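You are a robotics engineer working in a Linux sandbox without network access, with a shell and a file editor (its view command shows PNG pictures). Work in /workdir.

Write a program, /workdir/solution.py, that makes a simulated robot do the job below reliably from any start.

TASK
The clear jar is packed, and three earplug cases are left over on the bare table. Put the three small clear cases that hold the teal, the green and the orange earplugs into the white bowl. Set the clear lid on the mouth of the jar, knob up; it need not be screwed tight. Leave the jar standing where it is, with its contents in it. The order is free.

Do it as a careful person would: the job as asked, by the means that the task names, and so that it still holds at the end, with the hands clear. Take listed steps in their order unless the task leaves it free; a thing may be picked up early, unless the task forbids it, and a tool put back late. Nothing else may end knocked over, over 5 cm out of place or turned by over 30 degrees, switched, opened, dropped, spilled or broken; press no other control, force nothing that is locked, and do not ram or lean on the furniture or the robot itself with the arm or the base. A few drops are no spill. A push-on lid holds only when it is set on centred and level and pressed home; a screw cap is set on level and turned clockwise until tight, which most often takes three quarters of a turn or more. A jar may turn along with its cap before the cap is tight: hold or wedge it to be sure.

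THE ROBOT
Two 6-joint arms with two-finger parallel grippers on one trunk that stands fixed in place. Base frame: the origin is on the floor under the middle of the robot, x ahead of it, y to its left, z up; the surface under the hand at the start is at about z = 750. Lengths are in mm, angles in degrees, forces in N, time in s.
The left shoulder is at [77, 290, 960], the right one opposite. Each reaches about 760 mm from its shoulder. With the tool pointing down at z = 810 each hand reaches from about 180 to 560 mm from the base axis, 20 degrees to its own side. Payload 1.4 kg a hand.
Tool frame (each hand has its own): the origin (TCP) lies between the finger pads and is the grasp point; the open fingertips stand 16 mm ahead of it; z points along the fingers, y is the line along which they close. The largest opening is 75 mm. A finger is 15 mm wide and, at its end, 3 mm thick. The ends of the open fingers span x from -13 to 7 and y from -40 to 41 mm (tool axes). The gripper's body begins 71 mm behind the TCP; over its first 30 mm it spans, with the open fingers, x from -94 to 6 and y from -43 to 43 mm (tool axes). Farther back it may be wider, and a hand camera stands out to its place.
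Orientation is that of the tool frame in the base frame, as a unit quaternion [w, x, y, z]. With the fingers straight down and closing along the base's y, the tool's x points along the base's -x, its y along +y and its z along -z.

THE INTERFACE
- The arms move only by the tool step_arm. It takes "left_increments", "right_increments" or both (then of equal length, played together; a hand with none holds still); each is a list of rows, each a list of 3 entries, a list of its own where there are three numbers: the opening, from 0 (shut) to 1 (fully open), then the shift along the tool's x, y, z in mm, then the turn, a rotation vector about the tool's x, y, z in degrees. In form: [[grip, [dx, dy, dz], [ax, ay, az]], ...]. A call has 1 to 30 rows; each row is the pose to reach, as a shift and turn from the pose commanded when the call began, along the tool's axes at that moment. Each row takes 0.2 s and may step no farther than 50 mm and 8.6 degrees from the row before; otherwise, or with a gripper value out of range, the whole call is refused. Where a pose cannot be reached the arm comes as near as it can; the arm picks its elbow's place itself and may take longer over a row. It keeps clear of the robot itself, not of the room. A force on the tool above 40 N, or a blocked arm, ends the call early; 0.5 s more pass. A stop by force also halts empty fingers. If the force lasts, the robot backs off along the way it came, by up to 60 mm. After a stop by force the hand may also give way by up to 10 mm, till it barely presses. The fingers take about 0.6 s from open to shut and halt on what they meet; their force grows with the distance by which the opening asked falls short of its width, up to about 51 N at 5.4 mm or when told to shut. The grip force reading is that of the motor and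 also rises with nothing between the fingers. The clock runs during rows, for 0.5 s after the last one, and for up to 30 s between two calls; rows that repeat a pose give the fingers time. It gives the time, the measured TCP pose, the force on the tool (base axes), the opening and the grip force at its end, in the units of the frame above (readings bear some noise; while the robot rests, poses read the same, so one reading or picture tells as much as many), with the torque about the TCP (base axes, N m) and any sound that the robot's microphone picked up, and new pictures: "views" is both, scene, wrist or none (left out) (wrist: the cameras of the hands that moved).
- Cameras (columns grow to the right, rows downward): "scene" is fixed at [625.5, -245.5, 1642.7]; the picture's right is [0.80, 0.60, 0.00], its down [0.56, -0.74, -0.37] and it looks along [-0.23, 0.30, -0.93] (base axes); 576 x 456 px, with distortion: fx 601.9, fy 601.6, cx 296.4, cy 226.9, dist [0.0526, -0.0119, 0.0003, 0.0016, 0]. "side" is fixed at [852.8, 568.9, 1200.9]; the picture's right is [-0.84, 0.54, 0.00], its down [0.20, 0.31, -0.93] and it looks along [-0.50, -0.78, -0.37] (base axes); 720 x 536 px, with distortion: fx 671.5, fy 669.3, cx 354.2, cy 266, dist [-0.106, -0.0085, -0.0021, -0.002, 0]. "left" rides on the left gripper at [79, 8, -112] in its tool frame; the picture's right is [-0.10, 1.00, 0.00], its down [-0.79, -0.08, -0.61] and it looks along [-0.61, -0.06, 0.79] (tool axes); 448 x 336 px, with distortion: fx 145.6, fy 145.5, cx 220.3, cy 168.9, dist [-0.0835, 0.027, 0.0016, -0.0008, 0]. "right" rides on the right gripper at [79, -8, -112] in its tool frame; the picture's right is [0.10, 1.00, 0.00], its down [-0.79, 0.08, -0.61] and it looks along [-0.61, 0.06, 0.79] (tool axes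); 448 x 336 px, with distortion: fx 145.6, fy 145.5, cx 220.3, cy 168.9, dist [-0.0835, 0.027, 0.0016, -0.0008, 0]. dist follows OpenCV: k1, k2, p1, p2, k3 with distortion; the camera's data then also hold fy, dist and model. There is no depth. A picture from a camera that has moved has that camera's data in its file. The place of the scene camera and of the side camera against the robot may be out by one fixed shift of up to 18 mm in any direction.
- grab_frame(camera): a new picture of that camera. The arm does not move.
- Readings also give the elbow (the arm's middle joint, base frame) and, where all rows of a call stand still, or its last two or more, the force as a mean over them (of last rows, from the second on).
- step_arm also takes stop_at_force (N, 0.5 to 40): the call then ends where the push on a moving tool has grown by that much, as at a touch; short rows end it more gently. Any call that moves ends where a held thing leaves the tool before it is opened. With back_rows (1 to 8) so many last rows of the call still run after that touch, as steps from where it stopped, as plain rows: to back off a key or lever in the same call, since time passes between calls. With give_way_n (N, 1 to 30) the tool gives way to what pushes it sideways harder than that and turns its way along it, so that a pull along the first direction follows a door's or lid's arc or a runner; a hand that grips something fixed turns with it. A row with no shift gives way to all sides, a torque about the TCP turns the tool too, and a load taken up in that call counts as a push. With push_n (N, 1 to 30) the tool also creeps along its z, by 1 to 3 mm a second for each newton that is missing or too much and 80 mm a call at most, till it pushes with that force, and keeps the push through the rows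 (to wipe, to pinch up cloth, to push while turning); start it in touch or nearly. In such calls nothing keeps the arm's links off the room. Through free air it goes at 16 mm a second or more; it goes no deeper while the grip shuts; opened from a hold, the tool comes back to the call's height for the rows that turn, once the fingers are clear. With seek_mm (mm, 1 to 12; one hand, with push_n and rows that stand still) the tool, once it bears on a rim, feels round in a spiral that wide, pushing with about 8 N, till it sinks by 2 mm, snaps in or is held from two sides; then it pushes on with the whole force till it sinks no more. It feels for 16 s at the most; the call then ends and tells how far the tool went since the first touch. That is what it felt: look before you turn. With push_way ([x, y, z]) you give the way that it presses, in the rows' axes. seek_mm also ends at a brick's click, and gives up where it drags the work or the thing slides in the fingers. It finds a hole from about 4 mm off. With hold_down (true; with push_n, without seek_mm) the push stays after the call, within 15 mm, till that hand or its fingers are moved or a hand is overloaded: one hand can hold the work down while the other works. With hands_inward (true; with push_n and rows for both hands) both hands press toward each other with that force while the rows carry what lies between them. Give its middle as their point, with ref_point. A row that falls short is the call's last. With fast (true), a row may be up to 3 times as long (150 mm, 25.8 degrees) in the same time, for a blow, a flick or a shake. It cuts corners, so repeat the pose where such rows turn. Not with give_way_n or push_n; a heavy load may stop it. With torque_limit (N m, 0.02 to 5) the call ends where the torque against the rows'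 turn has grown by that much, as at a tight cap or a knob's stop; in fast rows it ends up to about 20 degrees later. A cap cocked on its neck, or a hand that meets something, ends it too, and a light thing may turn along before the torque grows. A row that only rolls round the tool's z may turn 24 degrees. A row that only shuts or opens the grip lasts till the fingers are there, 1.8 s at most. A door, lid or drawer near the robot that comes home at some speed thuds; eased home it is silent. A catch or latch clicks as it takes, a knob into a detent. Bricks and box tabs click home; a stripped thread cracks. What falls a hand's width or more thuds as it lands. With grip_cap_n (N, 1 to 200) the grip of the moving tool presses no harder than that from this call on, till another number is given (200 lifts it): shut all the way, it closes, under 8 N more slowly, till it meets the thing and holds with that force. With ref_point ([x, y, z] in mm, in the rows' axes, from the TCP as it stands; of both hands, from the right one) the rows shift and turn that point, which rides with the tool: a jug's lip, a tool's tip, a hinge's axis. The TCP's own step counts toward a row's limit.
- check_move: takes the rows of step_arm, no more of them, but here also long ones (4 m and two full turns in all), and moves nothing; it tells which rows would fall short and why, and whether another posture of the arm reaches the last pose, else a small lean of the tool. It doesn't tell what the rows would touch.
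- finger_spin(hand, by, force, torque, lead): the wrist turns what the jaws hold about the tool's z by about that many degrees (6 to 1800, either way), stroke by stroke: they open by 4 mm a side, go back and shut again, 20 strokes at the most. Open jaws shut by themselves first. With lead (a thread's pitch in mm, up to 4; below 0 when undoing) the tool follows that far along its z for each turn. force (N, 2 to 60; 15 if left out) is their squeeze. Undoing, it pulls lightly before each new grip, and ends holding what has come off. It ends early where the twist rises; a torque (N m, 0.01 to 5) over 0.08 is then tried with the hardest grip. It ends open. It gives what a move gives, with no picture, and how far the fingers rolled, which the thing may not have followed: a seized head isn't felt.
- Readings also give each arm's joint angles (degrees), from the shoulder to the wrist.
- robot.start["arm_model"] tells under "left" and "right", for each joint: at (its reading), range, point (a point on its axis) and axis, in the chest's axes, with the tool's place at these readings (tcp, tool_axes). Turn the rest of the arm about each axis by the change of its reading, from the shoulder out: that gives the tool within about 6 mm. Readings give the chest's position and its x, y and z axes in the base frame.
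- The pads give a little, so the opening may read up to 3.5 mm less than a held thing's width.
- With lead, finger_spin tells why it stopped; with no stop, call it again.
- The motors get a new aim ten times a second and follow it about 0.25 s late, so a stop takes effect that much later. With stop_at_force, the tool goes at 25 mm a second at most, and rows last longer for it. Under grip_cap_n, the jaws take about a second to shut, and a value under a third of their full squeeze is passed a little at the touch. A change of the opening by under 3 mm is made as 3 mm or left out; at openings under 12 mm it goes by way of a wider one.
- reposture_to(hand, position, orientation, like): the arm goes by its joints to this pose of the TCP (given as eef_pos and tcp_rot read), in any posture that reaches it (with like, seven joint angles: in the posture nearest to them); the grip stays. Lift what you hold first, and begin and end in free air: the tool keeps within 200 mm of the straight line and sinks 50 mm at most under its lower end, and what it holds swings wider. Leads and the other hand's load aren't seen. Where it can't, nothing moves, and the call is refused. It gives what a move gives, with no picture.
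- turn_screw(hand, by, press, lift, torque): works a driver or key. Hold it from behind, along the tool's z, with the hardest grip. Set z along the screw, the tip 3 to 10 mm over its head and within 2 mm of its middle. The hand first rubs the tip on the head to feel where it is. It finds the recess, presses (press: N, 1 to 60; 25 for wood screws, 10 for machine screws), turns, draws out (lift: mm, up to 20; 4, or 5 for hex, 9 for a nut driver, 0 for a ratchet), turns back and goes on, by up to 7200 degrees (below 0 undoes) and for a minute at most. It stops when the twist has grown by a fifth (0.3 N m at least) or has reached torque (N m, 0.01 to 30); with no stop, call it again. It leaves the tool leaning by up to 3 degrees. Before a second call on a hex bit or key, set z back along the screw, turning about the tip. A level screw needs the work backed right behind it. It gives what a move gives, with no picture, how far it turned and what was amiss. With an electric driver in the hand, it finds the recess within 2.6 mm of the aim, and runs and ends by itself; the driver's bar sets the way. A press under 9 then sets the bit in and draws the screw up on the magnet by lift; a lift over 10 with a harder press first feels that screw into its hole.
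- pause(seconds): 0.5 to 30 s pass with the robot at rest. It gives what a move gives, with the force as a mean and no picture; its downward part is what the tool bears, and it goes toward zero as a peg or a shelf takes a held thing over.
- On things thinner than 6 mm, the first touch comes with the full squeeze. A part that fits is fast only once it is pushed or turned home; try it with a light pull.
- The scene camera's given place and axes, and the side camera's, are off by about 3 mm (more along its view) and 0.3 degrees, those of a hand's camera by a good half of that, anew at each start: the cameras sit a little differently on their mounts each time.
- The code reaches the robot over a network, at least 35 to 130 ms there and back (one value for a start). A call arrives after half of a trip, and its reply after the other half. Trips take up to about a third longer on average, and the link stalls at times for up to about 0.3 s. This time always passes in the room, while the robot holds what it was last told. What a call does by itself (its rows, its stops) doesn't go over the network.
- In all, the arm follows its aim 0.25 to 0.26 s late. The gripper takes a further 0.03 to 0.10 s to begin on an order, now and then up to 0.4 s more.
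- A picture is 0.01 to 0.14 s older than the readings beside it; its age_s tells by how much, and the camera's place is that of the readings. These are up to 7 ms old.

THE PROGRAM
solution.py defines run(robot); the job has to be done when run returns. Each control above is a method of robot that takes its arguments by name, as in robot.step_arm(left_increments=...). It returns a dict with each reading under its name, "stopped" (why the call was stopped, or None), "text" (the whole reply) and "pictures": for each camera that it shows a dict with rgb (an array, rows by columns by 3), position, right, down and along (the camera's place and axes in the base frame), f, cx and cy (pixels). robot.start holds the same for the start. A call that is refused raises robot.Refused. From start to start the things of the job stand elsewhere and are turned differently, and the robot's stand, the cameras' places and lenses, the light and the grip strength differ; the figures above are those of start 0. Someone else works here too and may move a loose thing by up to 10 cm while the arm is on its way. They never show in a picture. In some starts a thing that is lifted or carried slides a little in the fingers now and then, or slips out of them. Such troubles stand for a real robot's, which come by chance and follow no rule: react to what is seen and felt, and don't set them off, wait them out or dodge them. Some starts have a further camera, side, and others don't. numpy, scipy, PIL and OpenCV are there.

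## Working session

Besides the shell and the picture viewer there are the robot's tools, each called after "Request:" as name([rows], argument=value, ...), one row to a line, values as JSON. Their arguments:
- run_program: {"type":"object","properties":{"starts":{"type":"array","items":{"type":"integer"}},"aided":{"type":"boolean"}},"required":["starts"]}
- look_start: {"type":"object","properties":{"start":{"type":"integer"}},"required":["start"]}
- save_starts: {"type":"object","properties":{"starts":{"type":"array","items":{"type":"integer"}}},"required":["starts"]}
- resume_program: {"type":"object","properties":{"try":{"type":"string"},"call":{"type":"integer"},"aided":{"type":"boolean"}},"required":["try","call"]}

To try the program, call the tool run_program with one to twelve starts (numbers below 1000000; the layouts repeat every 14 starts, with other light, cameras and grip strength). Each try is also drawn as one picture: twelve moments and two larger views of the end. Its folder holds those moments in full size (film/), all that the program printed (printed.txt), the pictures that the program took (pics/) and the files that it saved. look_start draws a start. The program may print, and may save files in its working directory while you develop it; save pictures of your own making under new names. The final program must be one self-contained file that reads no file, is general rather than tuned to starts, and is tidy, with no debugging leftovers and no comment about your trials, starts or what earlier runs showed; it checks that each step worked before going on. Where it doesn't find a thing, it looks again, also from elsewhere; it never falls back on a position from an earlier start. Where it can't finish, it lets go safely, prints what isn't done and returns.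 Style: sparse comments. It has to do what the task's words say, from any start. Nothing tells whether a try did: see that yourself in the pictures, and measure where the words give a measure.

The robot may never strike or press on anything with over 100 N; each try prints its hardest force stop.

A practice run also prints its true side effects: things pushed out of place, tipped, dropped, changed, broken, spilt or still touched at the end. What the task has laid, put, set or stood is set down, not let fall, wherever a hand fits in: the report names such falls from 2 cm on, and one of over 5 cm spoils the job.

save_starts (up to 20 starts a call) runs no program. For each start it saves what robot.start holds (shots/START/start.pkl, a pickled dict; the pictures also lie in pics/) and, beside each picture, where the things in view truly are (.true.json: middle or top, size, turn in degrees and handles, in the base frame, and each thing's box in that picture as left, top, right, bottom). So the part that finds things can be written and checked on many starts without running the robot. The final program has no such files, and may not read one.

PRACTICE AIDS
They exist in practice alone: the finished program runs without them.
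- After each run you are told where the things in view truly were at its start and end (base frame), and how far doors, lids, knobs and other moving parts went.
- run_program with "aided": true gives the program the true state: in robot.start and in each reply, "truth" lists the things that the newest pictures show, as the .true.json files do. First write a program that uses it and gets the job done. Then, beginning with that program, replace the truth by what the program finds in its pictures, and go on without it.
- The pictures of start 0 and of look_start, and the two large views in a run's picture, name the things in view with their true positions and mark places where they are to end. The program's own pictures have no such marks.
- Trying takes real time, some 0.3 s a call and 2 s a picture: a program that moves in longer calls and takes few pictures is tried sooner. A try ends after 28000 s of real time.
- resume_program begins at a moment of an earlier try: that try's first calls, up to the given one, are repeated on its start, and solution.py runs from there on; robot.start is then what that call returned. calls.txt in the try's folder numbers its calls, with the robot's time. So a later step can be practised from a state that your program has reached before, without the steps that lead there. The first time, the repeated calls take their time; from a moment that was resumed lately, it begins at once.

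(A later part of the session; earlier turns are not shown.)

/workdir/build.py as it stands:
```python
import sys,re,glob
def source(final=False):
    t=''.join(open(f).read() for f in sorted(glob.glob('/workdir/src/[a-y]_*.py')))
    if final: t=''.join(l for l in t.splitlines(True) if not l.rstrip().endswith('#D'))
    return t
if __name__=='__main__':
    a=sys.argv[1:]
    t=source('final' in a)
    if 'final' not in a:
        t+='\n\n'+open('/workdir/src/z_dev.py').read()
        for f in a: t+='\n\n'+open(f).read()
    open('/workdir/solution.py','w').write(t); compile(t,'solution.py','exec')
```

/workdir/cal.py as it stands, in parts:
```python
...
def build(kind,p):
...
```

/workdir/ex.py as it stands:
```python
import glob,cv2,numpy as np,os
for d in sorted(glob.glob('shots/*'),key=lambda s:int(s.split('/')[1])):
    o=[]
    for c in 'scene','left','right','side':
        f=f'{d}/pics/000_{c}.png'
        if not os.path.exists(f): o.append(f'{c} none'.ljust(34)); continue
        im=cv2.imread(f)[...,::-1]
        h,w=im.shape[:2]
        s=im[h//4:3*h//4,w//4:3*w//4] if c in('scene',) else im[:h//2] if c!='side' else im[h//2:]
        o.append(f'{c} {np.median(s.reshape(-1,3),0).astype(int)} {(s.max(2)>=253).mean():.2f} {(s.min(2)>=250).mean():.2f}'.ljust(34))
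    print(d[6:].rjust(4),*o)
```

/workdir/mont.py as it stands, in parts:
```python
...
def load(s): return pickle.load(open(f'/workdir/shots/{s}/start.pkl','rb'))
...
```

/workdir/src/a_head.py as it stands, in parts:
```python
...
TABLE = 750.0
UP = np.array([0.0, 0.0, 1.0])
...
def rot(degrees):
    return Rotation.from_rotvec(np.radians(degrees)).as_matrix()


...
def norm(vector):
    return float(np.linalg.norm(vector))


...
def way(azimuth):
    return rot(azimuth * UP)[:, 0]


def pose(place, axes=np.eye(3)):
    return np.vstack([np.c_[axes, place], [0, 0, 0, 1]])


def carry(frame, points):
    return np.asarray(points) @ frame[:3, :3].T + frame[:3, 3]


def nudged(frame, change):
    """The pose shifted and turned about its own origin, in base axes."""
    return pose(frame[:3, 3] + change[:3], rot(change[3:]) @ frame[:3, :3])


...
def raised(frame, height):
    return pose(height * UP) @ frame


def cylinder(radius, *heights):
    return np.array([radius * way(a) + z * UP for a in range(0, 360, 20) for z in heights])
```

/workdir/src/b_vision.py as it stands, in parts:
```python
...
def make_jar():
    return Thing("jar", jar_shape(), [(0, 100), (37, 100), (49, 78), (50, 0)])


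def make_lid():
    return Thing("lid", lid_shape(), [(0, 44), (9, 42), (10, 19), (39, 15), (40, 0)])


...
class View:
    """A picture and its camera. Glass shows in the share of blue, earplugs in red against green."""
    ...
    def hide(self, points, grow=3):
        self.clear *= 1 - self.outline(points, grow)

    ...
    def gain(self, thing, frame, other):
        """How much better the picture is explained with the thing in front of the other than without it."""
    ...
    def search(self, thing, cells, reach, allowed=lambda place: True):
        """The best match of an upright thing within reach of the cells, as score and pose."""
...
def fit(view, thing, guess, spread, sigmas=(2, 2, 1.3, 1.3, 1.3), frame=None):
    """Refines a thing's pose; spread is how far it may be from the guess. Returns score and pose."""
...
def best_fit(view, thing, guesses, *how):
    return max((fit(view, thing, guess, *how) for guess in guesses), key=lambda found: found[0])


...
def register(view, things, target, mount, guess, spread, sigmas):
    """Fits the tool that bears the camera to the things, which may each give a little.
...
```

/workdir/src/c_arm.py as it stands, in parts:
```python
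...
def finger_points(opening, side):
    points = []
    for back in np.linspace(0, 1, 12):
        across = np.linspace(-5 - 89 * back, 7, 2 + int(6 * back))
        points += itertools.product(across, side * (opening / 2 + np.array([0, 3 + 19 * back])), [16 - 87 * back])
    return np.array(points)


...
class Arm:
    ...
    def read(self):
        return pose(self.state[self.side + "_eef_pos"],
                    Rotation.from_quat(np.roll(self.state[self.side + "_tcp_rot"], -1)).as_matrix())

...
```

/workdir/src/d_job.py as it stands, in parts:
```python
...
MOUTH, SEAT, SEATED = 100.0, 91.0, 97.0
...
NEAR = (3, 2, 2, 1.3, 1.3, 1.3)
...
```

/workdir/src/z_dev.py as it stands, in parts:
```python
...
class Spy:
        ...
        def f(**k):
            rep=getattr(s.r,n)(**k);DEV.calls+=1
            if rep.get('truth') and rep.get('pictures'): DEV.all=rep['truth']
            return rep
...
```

View /workdir/v/a.png

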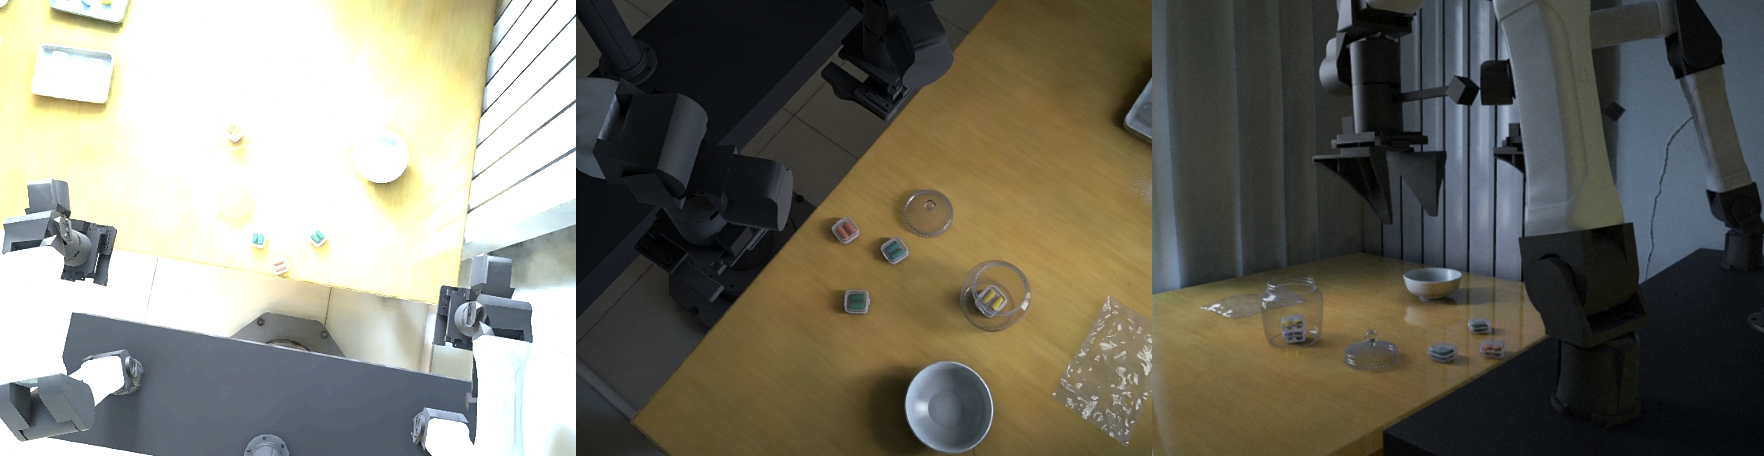

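Request:
save_starts(starts=[30,31,32,33,34,35,36,37,38,39,40,41,42,43,44,45,46,47,48,49])

```text
shots/30: start.pkl, pics/000_scene.true.json, pics/000_right.true.json, pics/000_left.true.json, pics/000_side.true.json
shots/31: start.pkl, pics/000_scene.true.json, pics/000_right.true.json, pics/000_left.true.json, pics/000_side.true.json
shots/32: start.pkl, pics/000_scene.true.json, pics/000_right.true.json, pics/000_left.true.json, pics/000_side.true.json
shots/33: start.pkl, pics/000_scene.true.json, pics/000_right.true.json, pics/000_left.true.json, pics/000_side.true.json
shots/34: start.pkl, pics/000_scene.true.json, pics/000_right.true.json, pics/000_left.true.json, pics/000_side.true.json
shots/35: start.pkl, pics/000_scene.true.json, pics/000_right.true.json, pics/000_left.true.json, pics/000_side.true.json
shots/36: start.pkl, pics/000_scene.true.json, pics/000_right.true.json, pics/000_left.true.json, pics/000_side.true.json
shots/37: start.pkl, pics/000_scene.true.json, pics/000_right.true.json, pics/000_left.true.json, pics/000_side.true.json
shots/38: start.pkl, pics/000_scene.true.json, pics/000_right.true.json, pics/000_left.true.json, pics/000_side.true.json
shots/39: start.pkl, pics/000_scene.true.json, pics/000_right.true.json, pics/000_left.true.json, pics/000_side.true.json
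shots/40: start.pkl, pics/000_scene.true.json, pics/000_right.true.json, pics/000_left.true.json, pics/000_side.true.json
shots/41: start.pkl, pics/000_scene.true.json, pics/000_right.true.json, pics/000_left.true.json, pics/000_side.true.json
shots/42: start.pkl, pics/000_scene.true.json, pics/000_right.true.json, pics/000_left.true.json, pics/000_side.true.json
shots/43: start.pkl, pics/000_scene.true.json, pics/000_right.true.json, pics/000_left.true.json, pics/000_side.true.json
shots/44: start.pkl, pics/000_scene.true.json, pics/000_right.true.json, pics/000_left.true.json, pics/000_side.true.json
shots/45: start.pkl, pics/000_scene.true.json, pics/000_right.true.json, pics/000_left.true.json, pics/000_side.true.json
shots/46: start.pkl, pics/000_scene.true.json, pics/000_right.true.json, pics/000_left.true.json, pics/000_side.true.json
shots/47: start.pkl, pics/000_scene.true.json, pics/000_right.true.json, pics/000_left.true.json, pics/000_side.true.json
shots/48: start.pkl, pics/000_scene.true.json, pics/000_right.true.json, pics/000_left.true.json, pics/000_side.true.json
shots/49: start.pkl, pics/000_scene.true.json, pics/000_right.true.json, pics/000_left.true.json, pics/000_side.true.json
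```

Request:
save_starts(starts=[50,51,52,53,54,55,56,57,58,59,60,61,62,63,64,65,66,67,68,69])

```text
shots/50: start.pkl, pics/000_scene.true.json, pics/000_right.true.json, pics/000_left.true.json, pics/000_side.true.json
shots/51: start.pkl, pics/000_scene.true.json, pics/000_right.true.json, pics/000_left.true.json, pics/000_side.true.json
shots/52: start.pkl, pics/000_scene.true.json, pics/000_right.true.json, pics/000_left.true.json, pics/000_side.true.json
shots/53: start.pkl, pics/000_scene.true.json, pics/000_right.true.json, pics/000_left.true.json, pics/000_side.true.json
shots/54: start.pkl, pics/000_scene.true.json, pics/000_right.true.json, pics/000_left.true.json, pics/000_side.true.json
shots/55: start.pkl, pics/000_scene.true.json, pics/000_right.true.json, pics/000_left.true.json, pics/000_side.true.json
shots/56: start.pkl, pics/000_scene.true.json, pics/000_right.true.json, pics/000_left.true.json, pics/000_side.true.json
shots/57: start.pkl, pics/000_scene.true.json, pics/000_right.true.json, pics/000_left.true.json, pics/000_side.true.json
shots/58: start.pkl, pics/000_scene.true.json, pics/000_right.true.json, pics/000_left.true.json, pics/000_side.true.json
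shots/59: start.pkl, pics/000_scene.true.json, pics/000_right.true.json, pics/000_left.true.json, pics/000_side.true.json
shots/60: start.pkl, pics/000_scene.true.json, pics/000_right.true.json, pics/000_left.true.json, pics/000_side.true.json
shots/61: start.pkl, pics/000_scene.true.json, pics/000_right.true.json, pics/000_left.true.json, pics/000_side.true.json
shots/62: start.pkl, pics/000_scene.true.json, pics/000_right.true.json, pics/000_left.true.json, pics/000_side.true.json
shots/63: start.pkl, pics/000_scene.true.json, pics/000_right.true.json, pics/000_left.true.json, pics/000_side.true.json
shots/64: start.pkl, pics/000_scene.true.json, pics/000_right.true.json, pics/000_left.true.json, pics/000_side.true.json
shots/65: start.pkl, pics/000_scene.true.json, pics/000_right.true.json, pics/000_left.true.json, pics/000_side.true.json
shots/66: start.pkl, pics/000_scene.true.json, pics/000_right.true.json, pics/000_left.true.json, pics/000_side.true.json
shots/67: start.pkl, pics/000_scene.true.json, pics/000_right.true.json, pics/000_left.true.json, pics/000_side.true.json
shots/68: start.pkl, pics/000_scene.true.json, pics/000_right.true.json, pics/000_left.true.json, pics/000_side.true.json
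shots/69: start.pkl, pics/000_scene.true.json, pics/000_right.true.json, pics/000_left.true.json, pics/000_side.true.json
```

Request:
save_starts(starts=[70,71,72,73,74,75,76,77,78,79,80,81,82,83,84,85,86,87,88,89])

```text
shots/70: start.pkl, pics/000_scene.true.json, pics/000_right.true.json, pics/000_left.true.json, pics/000_side.true.json
shots/71: start.pkl, pics/000_scene.true.json, pics/000_right.true.json, pics/000_left.true.json, pics/000_side.true.json
shots/72: start.pkl, pics/000_scene.true.json, pics/000_right.true.json, pics/000_left.true.json, pics/000_side.true.json
shots/73: start.pkl, pics/000_scene.true.json, pics/000_right.true.json, pics/000_left.true.json, pics/000_side.true.json
shots/74: start.pkl, pics/000_scene.true.json, pics/000_right.true.json, pics/000_left.true.json, pics/000_side.true.json
shots/75: start.pkl, pics/000_scene.true.json, pics/000_right.true.json, pics/000_left.true.json, pics/000_side.true.json
shots/76: start.pkl, pics/000_scene.true.json, pics/000_right.true.json, pics/000_left.true.json, pics/000_side.true.json
shots/77: start.pkl, pics/000_scene.true.json, pics/000_right.true.json, pics/000_left.true.json, pics/000_side.true.json
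shots/78: start.pkl, pics/000_scene.true.json, pics/000_right.true.json, pics/000_left.true.json, pics/000_side.true.json
shots/79: start.pkl, pics/000_scene.true.json, pics/000_right.true.json, pics/000_left.true.json, pics/000_side.true.json
shots/80: start.pkl, pics/000_scene.true.json, pics/000_right.true.json, pics/000_left.true.json, pics/000_side.true.json
shots/81: start.pkl, pics/000_scene.true.json, pics/000_right.true.json, pics/000_left.true.json, pics/000_side.true.json
shots/82: start.pkl, pics/000_scene.true.json, pics/000_right.true.json, pics/000_left.true.json, pics/000_side.true.json
shots/83: start.pkl, pics/000_scene.true.json, pics/000_right.true.json, pics/000_left.true.json, pics/000_side.true.json
shots/84: start.pkl, pics/000_scene.true.json, pics/000_right.true.json, pics/000_left.true.json, pics/000_side.true.json
shots/85: start.pkl, pics/000_scene.true.json, pics/000_right.true.json, pics/000_left.true.json, pics/000_side.true.json
shots/86: start.pkl, pics/000_scene.true.json, pics/000_right.true.json, pics/000_left.true.json, pics/000_side.true.json
shots/87: start.pkl, pics/000_scene.true.json, pics/000_right.true.json, pics/000_left.true.json, pics/000_side.true.json
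shots/88: start.pkl, pics/000_scene.true.json, pics/000_right.true.json, pics/000_left.true.json, pics/000_side.true.json
shots/89: start.pkl, pics/000_scene.true.json, pics/000_right.true.json, pics/000_left.true.json, pics/000_side.true.json
```

```bash
cd /workdir; python ex.py | awk '{print}' | grep -vE '^( +[0-9]| +[12][0-9]| 20[0-9]) ' | sed -E 's/ 0.00 0.00//g; s/ +/ /g' ; python - <<'E'
import json,glob,numpy as np
for s in range(14):
    t=json.load(open(f'/workdir/shots/{s}/pics/000_scene.true.json'))
    t=t if isinstance(t,list) else t.get('things',t)
    print(s,[(x['name'][:6],[int(v) for v in x.get('centre',x.get('top'))[:2]]) for x in t if x['name'] in('earplug case','jar lid','knobbed jar','bowl')])
E
```

```text
 30 scene [75 66 43] left [76 70 41] right [59 58 46] side [85 79 50] 
 31 scene [80 66 38] left [80 63 43] right [76 77 49] side [76 68 42] 
 32 scene [89 72 40] left [73 68 40] right [63 59 35] side [61 57 38] 
 33 scene [66 62 37] left [71 63 35] right [68 60 36] side [79 69 42] 
 34 scene [69 62 36] left [57 52 32] right [59 55 36] side [82 72 47] 
 35 scene [71 64 40] left [76 72 44] right [60 60 42] side [75 72 53] 
 36 scene [99 80 45] left [71 69 45] right [46 46 37] side [102 85 50] 
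 37 scene [61 53 29] left [95 83 46] right [58 58 40] side [99 91 56] 
 38 scene [80 69 42] left [74 71 43] right [53 52 41] side [78 71 47] 
 39 scene [83 69 40] left [66 60 34] right [78 75 47] side [93 76 43] 
 40 scene [85 71 41] left [86 77 43] right [59 56 33] side [90 76 44] 
 41 scene [68 59 39] left [69 70 43] right [60 58 40] side [94 84 53] 
 42 scene [87 73 42] left [68 64 38] right [52 50 41] side [95 79 47] 
 43 scene [81 78 50] left [67 61 36] right [65 61 45] side [77 78 57] 
 44 scene [74 70 43] left [68 66 42] right [54 54 47] side [91 83 53] 
 45 scene [96 87 56] left [80 78 55] right [61 60 48] side [87 86 64] 
 46 scene [88 75 49] left [82 72 49] right [55 52 37] side [77 66 42] 
 47 scene [44 44 26] left [73 67 41] right [62 57 34] side [68 61 42] 
 48 scene [66 68 49] left [68 61 35] right [54 51 38] side [98 81 46] 
 49 scene [81 70 41] left [69 61 38] right [53 51 41] side [86 83 55] 
 50 scene [79 69 42] left [74 72 43] right [62 63 51] side [88 76 49] 
 51 scene [68 60 40] left [108 99 60] right [57 55 41] side [58 58 48] 
 52 scene [92 76 46] left [65 61 44] right [69 74 56] side [45 45 39] 0.03 0.03 
 53 scene [69 62 39] left [74 72 45] right [64 64 42] side [77 67 43] 
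 54 scene [63 58 37] left [94 86 50] right [54 51 29] side [80 72 48] 
 55 scene [86 71 38] left [48 48 35] right [40 38 29] side [91 80 50] 
 56 scene [61 52 29] left [59 56 44] right [62 55 40] side [62 52 29] 
 57 scene [79 69 40] left [57 57 35] right [56 54 39] side [88 83 53] 
 58 scene [79 66 39] left [78 74 51] right [58 52 38] side [85 76 57] 
 59 scene [82 71 40] left [70 67 38] right [70 69 41] side [68 66 48] 
 60 scene [89 79 48] left [57 53 40] right [47 45 36] side [86 78 49] 
 61 scene [75 67 40] left [71 63 35] right [63 58 34] side [69 63 37] 
 62 scene [75 67 43] left [74 68 40] right [65 62 38] side [78 71 49] 
 63 scene [70 66 45] left [92 82 48] right [72 66 43] side [70 71 57] 
 64 scene [103 83 43] left [75 62 37] right [45 43 33] side [100 82 43] 
 65 scene [66 60 40] left [81 69 40] right [78 65 43] side [76 70 50] 
 66 scene [85 66 35] left [62 58 40] right [58 54 39] side [91 66 38] 
 67 scene [76 67 37] left [62 57 37] right [58 54 35] side [81 74 47] 
 68 scene [63 51 27] left [67 54 34] right [52 49 36] side [67 59 36] 
 69 scene [53 49 34] left [66 66 48] right [54 53 41] side [78 80 58] 
 70 scene [65 57 35] left [73 69 47] right [80 74 54] side [92 75 44] 
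 71 scene [63 56 36] left [59 55 33] right [64 60 39] side [83 75 50] 
 72 scene [74 67 40] left [74 70 42] right [69 70 51] side [76 70 45] 
 73 scene [85 71 36] left [57 55 39] right [45 46 35] side [83 76 47] 
 74 scene [80 71 46] left [94 79 42] right [66 62 42] side [80 72 44] 
 75 scene [59 49 27] left [71 62 36] right [71 59 33] side [83 69 42] 
 76 scene [55 57 37] left [59 58 44] right [65 65 44] side [72 70 51] 
 77 scene [61 56 36] left [60 59 41] right [64 63 44] side [74 66 44] 
 78 scene [63 55 32] left [76 71 42] right [46 45 38] side [82 74 46] 
 79 scene [72 65 40] left [88 77 44] right [65 61 40] side [83 70 43] 
 80 scene [69 61 39] left [58 61 41] right [62 62 51] side [87 84 57] 
 81 scene [65 59 37] left [75 68 47] right [70 64 41] side [77 71 47] 
 82 scene [75 58 31] left [67 60 37] right [79 75 52] side [84 76 47] 
 83 scene [74 65 37] left [81 78 48] right [68 64 40] side [95 87 54] 
 84 scene [66 57 34] left [58 57 42] right [58 57 46] side [84 76 47] 
 85 scene [69 65 40] left [60 55 33] right [59 55 34] side [79 69 41] 
 86 scene [74 64 36] left [65 63 37] right [61 62 48] side [86 78 51] 
 87 scene [65 60 47] left [72 68 52] right [62 56 42] side [103 85 50] 
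 88 scene [85 67 38] left [58 55 41] right [40 38 31] side [88 76 50] 
 89 scene [80 71 43] left [89 79 45] right [77 69 41] side [81 72 47] 
0 [('earplu', [456, 34]), ('bowl', [654, -113]), ('earplu', [459, -67]), ('earplu', [374, 14]), ('jar li', [460, 120]), ('knobbe', [620, 53])]
1 [('earplu', [420, -72]), ('bowl', [535, -209]), ('earplu', [345, -104]), ('earplu', [307, -48]), ('jar li', [410, 70]), ('knobbe', [578, 25])]
2 [('earplu', [433, 63]), ('bowl', [699, -96]), ('earplu', [456, -27]), ('earplu', [324, 80]), ('jar li', [460, 170]), ('knobbe', [618, 105])]
3 [('earplu', [446, 13]), ('bowl', [554, -122]), ('earplu', [389, -81]), ('earplu', [313, -22]), ('jar li', [410, 120]), ('knobbe', [542, 69])]
4 [('earplu', [403, -27]), ('bowl', [615, -267]), ('earplu', [406, -158]), ('earplu', [308, -67]), ('jar li', [410, 70]), ('knobbe', [566, 63])]
5 [('earplu', [360, -28]), ('bowl', [510, -187]), ('earplu', [318, -110]), ('earplu', [250, -30]), ('jar li', [360, 70]), ('knobbe', [529, 30])]
6 [('earplu', [433, 13]), ('bowl', [532, -135]), ('earplu', [404, -58]), ('earplu', [303, 4]), ('jar li', [410, 120]), ('knobbe', [566, 39])]
7 [('earplu', [442, 2]), ('bowl', [646, -168]), ('earplu', [403, -56]), ('earplu', [293, 16]), ('jar li', [410, 120]), ('knobbe', [578, 85])]
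8 [('earplu', [447, 79]), ('bowl', [553, -31]), ('earplu', [435, -33]), ('earplu', [318, 46]), ('jar li', [410, 170]), ('knobbe', [579, 150])]
9 [('earplu', [349, 77]), ('bowl', [532, -106]), ('earplu', [323, -14]), ('earplu', [263, 45]), ('jar li', [360, 170]), ('knobbe', [527, 145])]
10 [('earplu', [382, 102]), ('bowl', [603, -133]), ('earplu', [409, -27]), ('earplu', [333, 45]), ('jar li', [460, 170]), ('knobbe', [612, 197])]
11 [('earplu', [451, -26]), ('bowl', [669, -140]), ('earplu', [419, -114]), ('earplu', [294, 19]), ('jar li', [410, 70]), ('knobbe', [578, 96])]
12 [('earplu', [450, 27]), ('bowl', [570, -201]), ('earplu', [410, -60]), ('earplu', [324, 5]), ('jar li', [410, 120]), ('knobbe', [575, 81])]
13 [('earplu', [376, -31]), ('bowl', [578, -225]), ('earplu', [386, -115]), ('earplu', [292, -20]), ('jar li', [410, 70]), ('knobbe', [585, 65])]
```

```bash
cd /workdir; for r in 202 208 205; do echo == $r; grep -E " lid [01]|attempt|gain|inspect|TROUBLE|lift off|seated|look jar" runs/011_start$r/out.txt | cut -c1-230 | sed -E 's/ +/ /g' | head -32; done
```

```text
== 202
[5] locate lid 0.98 [406.2 121. 750. ] vs true [-3.8 1. ]
[44] survey lid 0.98 [406.2 121. 750. ] vs true [-3.8 1. ]
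[80] survey lid 0.98 [406.3 121. 750. ] vs true [-3.7 1. ]
[119] survey lid 0.98 [406.3 121. 750. ] vs true [-3.7 1. ]
[142] look jar err [ 0.2 4.1 -12. 2.3 2.9 -0.2] moved [-1.6 -2.2 0. ] {'bow0': 0.99, 'jar1': 0.89}
[142] attempt 0
[144] lid 0.62 0.75 err [ 0.7 3.1 -13. 2.8 2.8 -0.1] knob [-1. -2.6 6.9] rim 122.9 rel [ -3.3 3.4 117.4] [-7.6 3.6] true [-10. 8. 120.] tilt 7
[146] lid 0.64 0.75 err [ 1. 2.2 -13.2 3. 2.7 -0.1] knob [-0.1 -1.6 6.5] rim 119.9 rel [ -5.4 3.7 113.5] [-8.4 5. ] true [-11. 8. 116.] tilt 7
[148] lid 0.7 0.8 err [ 2.4 2.1 -12.6 2.9 2.4 0.2] knob [ 1.2 -2. 5.2] rim 103.2 rel [-5.9 5. 96.5] [-8.4 5.7] true [-10. 9. 100.] tilt 6
[150] lid 0.7 0.8 err [ 2.6 2.3 -12.6 2.8 2.6 0.3] knob [-0.7 -1.5 6.3] rim 101.3 rel [-0. 1. 97.] [-5.7 3.3] true [ -5. 5. 100.] tilt 5
[152] lid 0.73 0.82 err [ 2.7 1.7 -12. 3. 2.3 0.3] knob [-0.7 -2.8 5.9] rim 98.9 rel [ 0.4 -1.8 97.4] [-2.3 -0.3] true [ -2. 2. 101.] tilt 1
[154] lid 0.73 0.81 err [ 1.3 0.2 -12. 3.1 2. -0.2] knob [-1.2 -2.9 5.8] rim 98.5 rel [ 1.8 -2.2 97.3] [-1.8 0. ] true [ -1. 1. 100.] tilt 1
[157] lift off [-1.6 1. 11.3] [-0.5 1.4 0.6] [ 0. 1. 110.] tilt 2
[158] attempt 1
[160] lid 0.68 0.78 err [ 0.9 1.1 -13.1 3.1 2.3 -0.2] knob [-0.5 -1.9 5.6] rim 127.4 rel [ -3.1 1.2 120.6] [-9.2 5. ] true [ -8. 7. 122.] tilt 8
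[164] lid 0.66 0.76 err [ 1.2 1.5 -12.8 3. 2.8 -0.1] knob [-0.9 -2.7 6.3] rim 118.3 rel [ -6. 5.7 112.8] [-7.7 2.9] true [-11. 11. 115.] tilt 6
[166] lid 0.72 0.8 err [ 1.5 1. -12.4 2.8 2.6 -0.1] knob [-0.1 -2.4 6.2] rim 103.1 rel [-4.9 3.2 97.3] [-7.8 4.4] true [-11. 8. 100.] tilt 8
[168] lid 0.69 0.8 err [ 2.3 1.9 -12.8 2.8 2.6 0.2] knob [-0.9 -1.4 6.1] rim 102.0 rel [ 0.1 0.8 96.9] [-6.3 4.5] true [ -6. 4. 100.] tilt 8
[170] lid 0.72 0.8 err [ 2.2 1.4 -12.3 3. 2. 0.2] knob [-1.2 -3.1 5.5] rim 99.3 rel [ 1. -1.3 97.5] [-2.6 0.6] true [-1. 2. 99.] tilt 2
[172] lid 0.61 0.72 err [ 1.1 -0.2 -12.9 2.8 1.8 -0.2] knob [-1.9 -2.5 6.3] rim 96.9 rel [ 4.2 -5.1 95.3] [-2.2 1. ] true [ 1. 0. 98.] tilt 3
[178] lid 0.51 0.66 err [ 1. 1.8 -13.8 2.6 2.5 -0.1] knob [1.4 4. 8.3] rim 102.0 rel [ 1.5 -3.5 94.7] [ 3.8 10.6] true [ 0. 0. 91.] tilt 0
[178] gain -0.019215409285352442
[178] TROUBLE the lid and the jar do not look as expected
[184] locate lid 0.33 [748.1 53.7 750. ] vs true [175.1 15.7]
[188] look jar err [ -1. 3.8 -16.5 1.8 1.7 -0.5] moved [ 2.3 -8. 0. ] {'bow0': 0.95, 'jar1': 0.81}
[189] inspect 0.76 0.29 [ 4.1 -3.1 87.7] [-1.2 -2.6] [ 0. 0. 91.] tilt 0
[198] lid 0.64 0.77 err [ 0.6 5.4 -13.3 2.7 2.1 0.1] knob [17.1 -1. 46.6] rim 86.2 rel [16. -9.1 81.8] [ 4.5 -4.9] true [ 0. 0. 91.] tilt 0
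[198] gain 0.15362162614274125
[198] TROUBLE the lid cannot be reached
[204] TROUBLE the lid cannot be reached
[206] TROUBLE the lid cannot be reached
[208] TROUBLE the lid cannot be reached
== 208
[5] locate lid 1.01 [410.2 118.4 750. ] vs true [ 0.2 -1.6]
[38] survey lid 1.01 [410.3 118.4 750. ] vs true [ 0.3 -1.6]
[72] survey lid 1.01 [410.3 118.4 750. ] vs true [ 0.3 -1.6]
[104] survey lid 1.01 [410.3 118.4 750. ] vs true [ 0.3 -1.6]
[128] look jar err [ 1.4 -4.9 0.6 -2.1 -1.7 1.8] moved [ 5.2 -4.4 0. ] {'bow0': 0.78, 'jar1': 0.9}
[128] attempt 0
[130] lid 0.72 0.81 err [ 0.3 -5.8 2.1 -2.3 -1.8 1.3] knob [-1.3 -1.8 4.6] rim 125.8 rel [ -7.8 2.2 119.8] [-8.4 3.3] true [ -8. 2. 120.] tilt 7
[132] lid 0.68 0.78 err [ 0.4 -5.5 3.2 -2.2 -2.1 1.4] knob [-0.9 -2.2 4.7] rim 121.2 rel [ -3.8 3. 115. ] [-9. 2.8] true [ -4. 3. 114.] tilt 8
[134] lid 0.68 0.81 err [ 0.8 -6. 2.7 -2.3 -1.9 1.5] knob [-1. -1.6 4.7] rim 107.6 rel [ -1.4 1.5 102.7] [-6.5 3.8] true [ -1. 2. 103.] tilt 6
[136] lid 0.69 0.81 err [ 0.8 -6. 2.9 -2.3 -1.3 1.5] knob [-1.6 -1.5 4.8] rim 108.7 rel [ -0.4 1.6 103.9] [-6.2 3.6] true [ -1. 2. 104.] tilt 6
[138] lid 0.67 0.82 err [ 0.8 -5.5 3.9 -2.2 -1.7 1.5] knob [-1.8 -1.4 5.3] rim 111.7 rel [ -0.6 0.6 105.4] [-8.8 4. ] true [ -2. 3. 105.] tilt 9
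[140] lid 0.68 0.81 err [ 0.8 -5. 4.1 -2.1 -1.7 1.5] knob [-2.1 -1.3 5.5] rim 111.2 rel [ -0.5 0.1 105.2] [-8.4 3.5] true [ -2. 2. 105.] tilt 8
[142] lid 0.69 0.79 err [ 1.3 -3.4 3. -2.4 -1.8 1.7] knob [-2.1 -1.7 5.2] rim 101.3 rel [ -0.3 0.9 100.6] [-0.9 0.6] true [ 1. 1. 101.] tilt 0
[144] lid 0.7 0.81 err [ 1.3 -1.7 3.3 -2.6 -1.8 1.7] knob [-2.2 -1.9 5.7] rim 100.7 rel [ 0.2 0.3 100.1] [-0.5 0.8] true [ 1. 0. 101.] tilt 0
[148] lift off [-0.8 2.5 8.8] [-1.5 3.9 1.6] [ 2. -2. 108.] tilt 3
[149] attempt 1
[151] lid 0.72 0.77 err [ 0.1 -1.7 2.9 -2.5 -1.5 1.2] knob [-1.5 -1.8 5.3] rim 120.1 rel [ -8.4 0.2 115.9] [-5.9 2.3] true [ -9. 1. 116.] tilt 5
[155] lid 0.7 0.81 err [ 0.2 -1.7 3.4 -2.5 -1.3 1.2] knob [-1.4 -1.6 3.8] rim 116.8 rel [ -8.1 3.1 111.4] [-7.5 3. ] true [ -8. 3. 111.] tilt 8
[157] lid 0.61 0.75 err [ 0.2 -1.7 3.4 -2.4 -0.9 1.2] knob [-0.6 -1.4 3.3] rim 102.8 rel [-5.4 1.9 98. ] [-6.7 2.9] true [-6. 2. 99.] tilt 9
[159] lid 0.63 0.75 err [ 0.2 -1.7 4.3 -2.4 -0.6 1.2] knob [ 1. -0.8 1.9] rim 100.8 rel [-4.1 2.1 94.7] [-8.4 3.9] true [-4. 1. 95.] tilt 10
[161] lid 0.7 0.78 err [ 0.2 -1.7 3.4 -2.4 -0.7 1.2] knob [-1.9 -2.6 3.6] rim 92.8 rel [-1.5 1. 91.9] [-0.5 -1.3] true [-1. 0. 91.] tilt 0
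[167] lid 0.68 0.76 err [ 0.2 -1.7 2.4 -2.4 -0.8 1.2] knob [ 2.7 -2.3 9.2] rim 92.1 rel [-1.5 0.6 91.6] [ 0.8 -0.4] true [ 0. 0. 91.] tilt 0
[167] gain 0.2448721653953738
[167] seated True
== 205
[5] locate lid 0.92 [355.6 169.9 750. ] vs true [-4.4 -0.1]
[40] survey lid 0.92 [355.6 169.8 750. ] vs true [-4.4 -0.2]
[75] survey lid 0.92 [355.6 169.8 750. ] vs true [-4.4 -0.2]
[109] survey lid 0.92 [355.6 169.8 750. ] vs true [-4.4 -0.2]
[132] look jar err [-8.2 2.1 -5.5 -0.8 1.6 3.4] moved [ 0.6 -2.9 0. ] {'bow0': 0.9, 'jar1': 0.89}
[132] attempt 0
[134] lid 0.7 0.78 err [-8.9 2. -7. -1.2 1.7 3.1] knob [-0.8 -4.2 3.4] rim 126.4 rel [ -3.9 2. 119.2] [-10.7 1.8] true [ -7. 4. 119.] tilt 10
[136] lid 0.7 0.78 err [-8.8 1.6 -6.3 -1.2 1.6 3.1] knob [-0.8 -2.8 3.5] rim 119.2 rel [ -4.8 2.2 112.9] [-8.4 4.4] true [ -7. 4. 114.] tilt 8
[138] lid 0.74 0.81 err [-8. 2.1 -6.4 -1.3 1.4 3.5] knob [-1.4 -3. 4. ] rim 106.2 rel [ -3.8 3. 100.8] [-7.7 2.8] true [ -6. 4. 102.] tilt 8
[140] lid 0.77 0.81 err [-8.3 3.4 -6. -1.3 1.4 3.4] knob [ 3.3 -2.4 1.5] rim 102.8 rel [-2.8 1. 94.1] [-12.5 4.6] true [-4. 1. 95.] tilt 8
[142] lid 0.7 0.76 err [-8. 4.6 -7.6 -1.3 0.3 3.5] knob [ 0.7 -3.5 2.5] rim 91.3 rel [ 2.5 -2.7 90.3] [ 0.3 -1.6] true [ 5. -3. 90.] tilt 5
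[148] lid 0.67 0.72 err [-7.8 4.6 -5.1 -0.5 1.2 3.6] knob [ 5.1 -6.9 10.8] rim 97.9 rel [ 1.7 -2.6 91.9] [ 2.8 -8.7] true [ 0. 0. 91.] tilt 0
[148] gain 0.1422987734725215
[148] seated False
[159] lid 0.81 0.82 err [-7.7 4.5 -5.2 -0.6 1.3 3.6] knob [21.4 2.6 35.3] rim 95.0 rel [-3.6 0.9 93. ] [ 1.7 -2.6] true [ 0. 0. 91.] tilt 0
[159] gain 0.15057768326113455
[162] lid 0.78 0.79 err [-8.2 3.7 -6. -0.8 1.4 3.4] knob [ 7.6 3.3 14. ] rim 94.1 rel [-1.8 0.7 90.8] [-4.7 1.8] true [ 0. 0. 91.] tilt 0
[162] gain 0.20630319372065498
[169] lift off [-0.5 0.6 13. ] [-1.7 0.7 12.6] [ 0. -1. 91.] tilt 1
```

```bash
cd /workdir; python -c "
import cv2,numpy as np
R=[]
for r,n in (('202','146'),('202','148'),('202','178'),('208','132')):
    im=cv2.imread(f'runs/011_start{r}/o_{n}_lid.png')
    a,b=im[110:310,130:320],im[110:310,448+130:448+320]
    a=np.clip(a.astype(float)*1.8,0,255).astype(np.uint8)
    R.append(cv2.resize(np.vstack([a,b]),None,fx=2.4,fy=2.4,interpolation=cv2.INTER_CUBIC))
cv2.imwrite('v/a.png',np.hstack(R))
"
```

```text
(no output)
```

View /workdir/v/a.png

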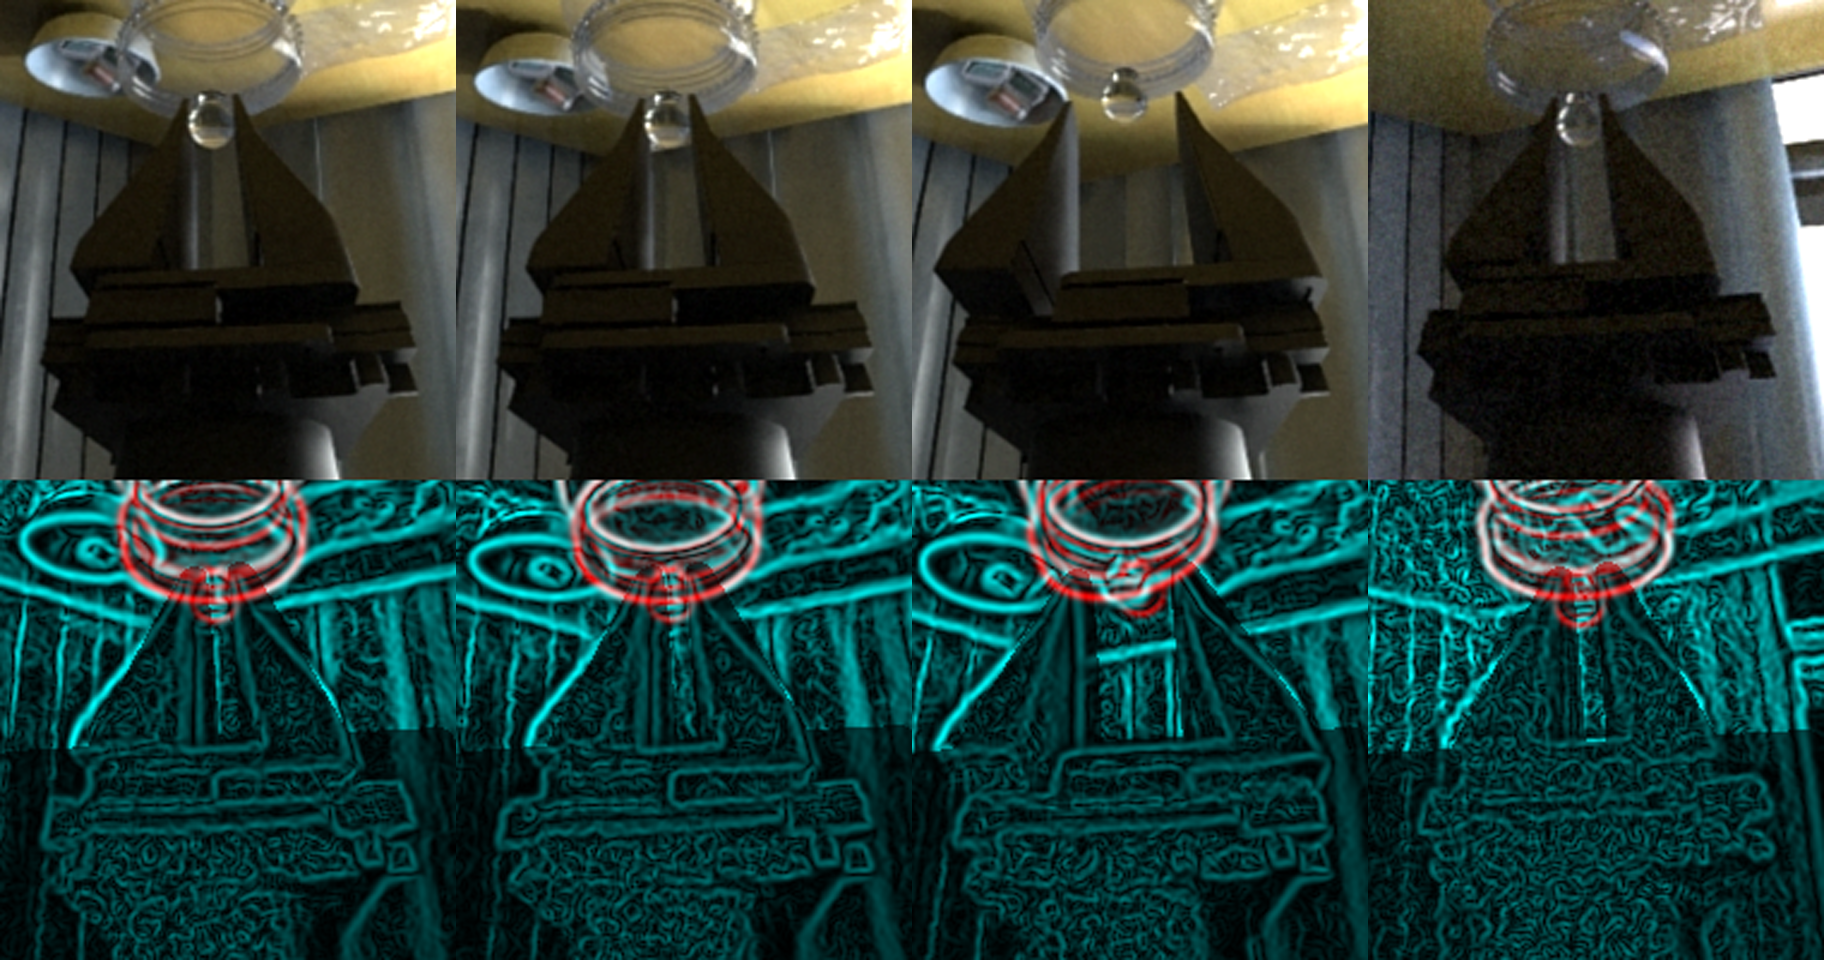

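```bash
cd /workdir; cat > at.py <<'E'
import re,sys,glob,numpy as np,json
def nums(s): return np.array([float(x) for x in re.findall(r'-?\d+\.?\d*(?:e-?\d+)?',s)])
JAR={0:(620,53),1:(578,25),2:(618,105),3:(542,69),4:(566,63),5:(529,30),6:(566,39),7:(578,85),8:(579,150),9:(527,145),10:(612,197),11:(578,96),12:(575,81),13:(585,65)}
for d in sys.argv[1:]:
    s=int(d.split('start')[1]);u=np.array(JAR[s%14])-[77,290];u=u/np.linalg.norm(u);v=np.array([-u[1],u[0]]);line=''
    for l in open(d+'/out.txt'):
        if 'attempt' in l:
            if line: print(line)
            line='%s a%s'%(d.split('/')[1].replace('_start',':'),l.split()[-1])
        m=re.search(r'\] lid .* rim (\S+) rel \[(.*?)\] .*true (?:\[(.*?)\]|None)',l)
        if m and line:
            e=nums(m[2]);t=nums(m[3]) if m[3] else e*0
            if e[2]<117: line+=' |%.0f,%.0f,%.0f(%.0f,%.0f,%.0f)'%(e[:2]@u,e[:2]@v,e[2],t[:2]@u,t[:2]@v,t[2])
        if 'seated' in l: line+=' '+l.split()[-1]
    print(line)
E
python at.py runs/009* runs/011* runs/008*
```

```text
009:100 a0 |-7,-2,115(-10,-2,115) |-6,1,100(-9,1,100) |-1,1,95(-3,1,95) |-1,0,91(-1,-0,90) |-2,-0,91(0,0,91) True
009:101 a0 |-5,0,114(-8,2,114) |-5,1,100(-7,2,101) |1,-0,99(-1,0,99) |-0,-1,91(1,-0,90) |-2,-0,91(0,0,91) True
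009:102 a0 |-6,0,110(-8,1,110) |-6,0,100(-8,1,99) |-2,0,96(-4,1,96) |-1,-0,93(1,0,92) |-2,-0,91(0,0,91) True
009:103 a0 |-4,0,113(-8,1,114) |-5,0,98(-9,1,100) |-0,0,95(-3,-1,96) |-2,-0,91(0,-1,90) |-2,0,91(0,0,91) True
009:104 a0 |-7,1,114(-11,1,115) |-5,2,109(-8,3,110) |-7,0,99(-10,0,100) |0,0,96(-2,-0,96) |-1,-0,93(-1,0,94) |-1,-1,90(0,0,91) True
009:105 a0 |-5,2,112(-7,3,112) |-5,1,100(-7,1,100) |-4,0,95(-4,1,95) |-4,-0,91(0,-1,91) |1,-1,89(0,0,91) True
009:106 a0 |-3,1,116(-7,0,117) |-6,2,111(-10,1,114) |-7,1,100(-10,0,101) |1,1,98(-3,0,99) |-2,1,94(-1,-1,95) |0,1,92(1,-1,92) |-1,1,92(0,0,91) True
009:107 a0 |-6,3,111(-7,3,112) |-6,-0,100(-8,-2,100) |-3,0,96(-4,-1,97) |-3,1,93(0,-1,92) |-4,0,95(0,0,91) False |-3,-0,95(0,0,91) |-4,1,93(0,0,91)
009:108 a0 |-3,1,115(-7,-0,117) |-3,2,110(-8,1,112) |-7,1,98(-10,0,100) |-1,-0,99(-4,-1,100) |-1,0,92(-1,-1,94) |-0,0,90(0,0,91) True
009:109 a0 |-5,0,112(-7,2,112) |-8,0,99(-7,1,99) |-3,-0,93(-2,0,94) |-2,-1,92(2,-0,91) |-1,-1,90(0,0,91) True
011:200 a0 |-6,1,114(-10,2,114) |-5,0,100(-8,2,100) |1,-0,96(-3,1,96) |0,0,90(1,0,90) |-3,0,92(0,0,91) True
011:201 a0 |-5,1,113(-8,2,113) |-5,1,100(-7,3,101) |-2,-0,96(-4,-0,96) |-3,-0,92(-0,-1,90) |-2,-0,91(0,0,91) True
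011:202 a0 |-6,1,114(-13,2,116) |-8,2,96(-13,3,100) |-0,1,97(-7,2,100) |1,-1,97(-3,1,101) |3,-1,97(-1,0,100)
011:202 a1 |-8,2,113(-15,5,115) |-6,1,97(-13,2,100) |-0,1,97(-7,1,100) |1,-1,98(-2,1,99) |6,-3,95(1,0,98) |3,-2,95(0,0,91) |18,-1,82(0,0,91)
011:203 a0 |-5,2,115(-7,3,115) |-5,0,100(-7,1,100) |-3,-0,95(-3,1,95) |-1,0,91(1,-1,90) |-3,-0,91(0,0,91) True
011:204 a0 |-5,2,117(-7,2,117) |-3,0,111(-7,1,112) |-5,-1,98(-7,0,99) |-1,0,97(-1,-0,97) |-2,1,94(1,-1,94) |-1,1,91(0,0,91) True
011:205 a0 |-5,1,113(-8,2,114) |-5,2,101(-7,2,102) |-3,0,94(-4,-0,95) |3,-2,90(6,-1,90) |2,-2,92(0,0,91) False |-4,-0,93(0,0,91) |-2,0,91(0,0,91)

011:207 a0 |-6,1,112(-9,1,112) |-6,1,99(-8,0,100) |-4,0,97(-2,-1,97) |-4,0,93(0,0,93) |-2,-0,92(0,0,91) True
011:208 a0 |-5,1,115(-5,1,114) |-2,1,103(-2,1,103) |-1,1,104(-2,1,104) |-1,0,105(-3,2,105) |-0,-0,105(-3,1,105) |-1,1,101(1,1,101) |0,0,100(1,0,101)
011:208 a1 |-8,-3,116(-9,-3,116) |-9,-0,111(-9,-0,111) |-6,-0,98(-6,-0,99) |-5,0,95(-4,-1,95) |-2,0,92(-1,-0,91) |-2,-0,92(0,0,91) True
011:209 a0 |-4,-0,114(-8,-0,115) |-6,-0,99(-9,0,100) |0,-0,96(-2,0,96) |-1,-0,92(1,0,92) |-4,1,91(0,0,91) True
008:0 a0 True
008:10 a0 True
008:11 a0 True
008:12 a0 False
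008:13 a0 False
008:7 a0 False
008:8 a0 True
008:9 a0 True
```

```bash
cd /workdir; cat > t8.py <<'E'
import json,glob,re,sys,numpy as np,cv2
from multiprocessing import Pool
import build
exec(build.source()); log=lambda *a:None
np.set_printoptions(precision=1,suppress=True,linewidth=250)
cv2.setNumThreads(1)
JAR={0:(620,53),1:(578,25),2:(618,105),3:(542,69),4:(566,63),5:(529,30),6:(566,39),7:(578,85),8:(579,150),9:(527,145),10:(612,197),11:(578,96),12:(575,81),13:(585,65)}
def pic(f):
    d=json.load(open(f[:-3]+'json')); d['rgb']=cv2.imread(f)[...,::-1]; d.setdefault('f',d.get('fx')); return d
def nums(s): return np.array([float(x) for x in re.findall(r'-?\d+\.?\d*(?:e-?\d+)?',s)])
def load(run,n,tag,err):
    o=cv2.imread(f'{run}/o_{n:03d}_{tag}.png')[:,:448]
    f=min(glob.glob(f'{run}/pics/*left.png'),key=lambda f:np.abs(cv2.imread(f).astype(int)-o).mean())
    v=View(pic(f)); jar,lid=make_jar(),make_lid(); jar.pose=pose([*JAR[int(run.split('start')[1])%14],TABLE])
    mount=pose([79,8,-112],Rotation.from_matrix(np.array([[-.1,1,0],[-.79,-.08,-.61],[-.61,-.06,.79]]).T).as_matrix())
    tool=nudged(v.pose@np.linalg.inv(mount),err); v.pose=tool@mount
    return v,jar,lid,tool,mount
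def test(a):
    run,n,tag,err,held,true=a
    v,jar,lid,tool,mount=load(run,n,tag,err)
    op=17 if held else 43
    for part in finger_points(op,1),finger_points(op,-1),list(itertools.product((-96, 8), (-52, 52), (-68, -110))): v.hide(carry(tool,part))
    c=v.clear.copy()
    s,p=v.search(jar,[jar.place],35); jar.pose=p
    v.hide(carry(jar.pose,cylinder(23,1,39)),2)
    r=register(v,[jar],jar,mount,tool,[4,4,4,1.2,1.2,1.2],NEAR); jar.pose=r[1] if not isinstance(r[1],dict) else r[1][jar]
    v.overlapping=[lid,jar]; lid.pose=raised(jar.pose,SEAT)
    seat=fit(v,lid,raised(jar.pose,SEAT),[.7,.7,.7,1,1,1],NEAR)
    top=fit(v,lid,raised(jar.pose,MOUTH),[3,3,.7,1,1,1],NEAR)
    ck=best_fit(v,lid,[pose(jar.place+96*UP+2*way(a),rot(8*way(a+90))) for a in range(0,360,60)],[1,1,.7,1,1,1],NEAR)
    G=[pose(jar.place+z*UP) for z in (SEAT,MOUTH)]+[pose(jar.place+MOUTH*UP+8*way(a),rot(14*way(a+90))) for a in range(0,360,60)]
    fr=best_fit(v,lid,G,[6,6,3,10,10,1],NEAR)
    return '%s %d %s %s jar %.2f'%(run[5:],n,'held' if held else tag,true,r[2][jar])+''.join(' | %s %.2f %.2f'%(k,x[0],v.gain(lid,x[1],jar)) for k,x in (('seat',seat),('top',top),('cock',ck),('free',fr)))+' %s %s'%(fr[1][:3,3]-jar.place,fr[1][:2,2]*57.3)
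def jobs(runs):
    J=[]
    for run in runs:
        L=open(run+'/out.txt').read().splitlines()
        for i,l in enumerate(L):
            m=re.search(r'\[(\d+)\] lid .*err \[(.*?)\] .*true \[(.*?)\] tilt (\S+)',l)
            if m:
                held='gain' not in L[i+1]; t=nums(m[3])
                if not held or (t[2]<102 and t[2]>97.5 and float(m[4])<4): J.append((run,int(m[1]),'lid',nums(m[2]),held,'%s t%s'%(t.astype(int),m[4])))
            m=re.search(r'\[(\d+)\] inspect .*\] \[([^\[]*?)\] tilt (\S+)',l)
            if m:
                e=[re.search(r'look jar err \[(.*?)\]',x) for x in L[:i]]; e=[x for x in e if x][-1]
                J.append((run,int(m[1]),'inspect',nums(e[1]),False,'%s t%s'%(nums(m[2]).astype(int),m[3])))
    return J
if __name__=='__main__':
    with Pool(8) as p:
        for r in p.imap(test,jobs(sys.argv[1:])): print(r)
E
nproc; time python t8.py runs/009* runs/011* runs/010* 2>&1 | tail -60
```

```text
2
011_start200 147 lid [ 0  0 91] t0 jar 0.71 | seat 0.76 0.23 | top 0.61 0.15 | cock 0.68 0.17 | free 0.76 0.23 [-1.6  0.9 90.4] [ 0.2 -1. ]
011_start201 150 lid [ 0  0 91] t0 jar 0.71 | seat 0.77 0.22 | top 0.47 -0.02 | cock 0.67 0.12 | free 0.78 0.22 [-1.3  0.5 88.2] [ 0.  -0.9]
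011_start202 152 held [ -2   2 101] t1 jar 0.74 | seat 0.74 0.21 | top 0.75 0.21 | cock 0.73 0.20 | free 0.76 0.22 [ 0.8 -0.9 97.1] [-2.3  0.8]
011_start202 154 held [ -1   1 100] t1 jar 0.74 | seat 0.71 0.21 | top 0.74 0.21 | cock 0.72 0.20 | free 0.76 0.22 [ 1.7 -1.2 97. ] [-2.5  1.2]
011_start202 170 held [-1  2 99] t2 jar 0.75 | seat 0.66 0.16 | top 0.72 0.18 | cock 0.71 0.16 | free 0.74 0.19 [ 0.8 -0.2 97.4] [-3.2  2.1]
011_start202 172 held [ 1  0 98] t3 jar 0.74 | seat 0.59 0.16 | top 0.63 0.18 | cock 0.65 0.18 | free 0.68 0.22 [ 2.7 -2.  95.5] [-3.3  4. ]
011_start202 178 lid [ 0  0 91] t0 jar 0.76 | seat 0.71 0.10 | top 0.48 -0.07 | cock 0.65 0.05 | free 0.72 0.11 [-0.9 -0.3 88.7] [-2.8  0.6]
011_start202 189 inspect [ 0  0 91] t0 jar 0.82 | seat 0.80 0.06 | top 0.66 -0.02 | cock 0.72 0.01 | free 0.82 0.08 [-0.2 -0.2 85.4] [-2.3 -2. ]
011_start202 198 lid [ 0  0 91] t0 jar 0.75 | seat 0.81 0.16 | top 0.62 0.03 | cock 0.76 0.12 | free 0.82 0.17 [ 0.4 -0.4 87.5] [-4.1 -0.6]
multiprocessing.pool.RemoteTraceback: 
"""
Traceback (most recent call last):
  File "/workdir/t8.py", line 25, in test
    v.hide(carry(jar.pose,cylinder(23,1,39)),2)
           ~~~~~^^^^^^^^^^^^^^^^^^^^^^^^^^^^
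  File "<string>", line 47, in carry
TypeError: 'NoneType' object is not subscriptable
"""

The above exception was the direct cause of the following exception:

Traceback (most recent call last):
  File "/workdir/t8.py", line 50, in <module>
    for r in p.imap(test,jobs(sys.argv[1:])): print(r)
             ~~~~~~^^^^^^^^^^^^^^^^^^^^^^^^^
TypeError: 'NoneType' object is not subscriptable
real	0m46.301s
user	1m26.027s
sys	0m3.044s
```

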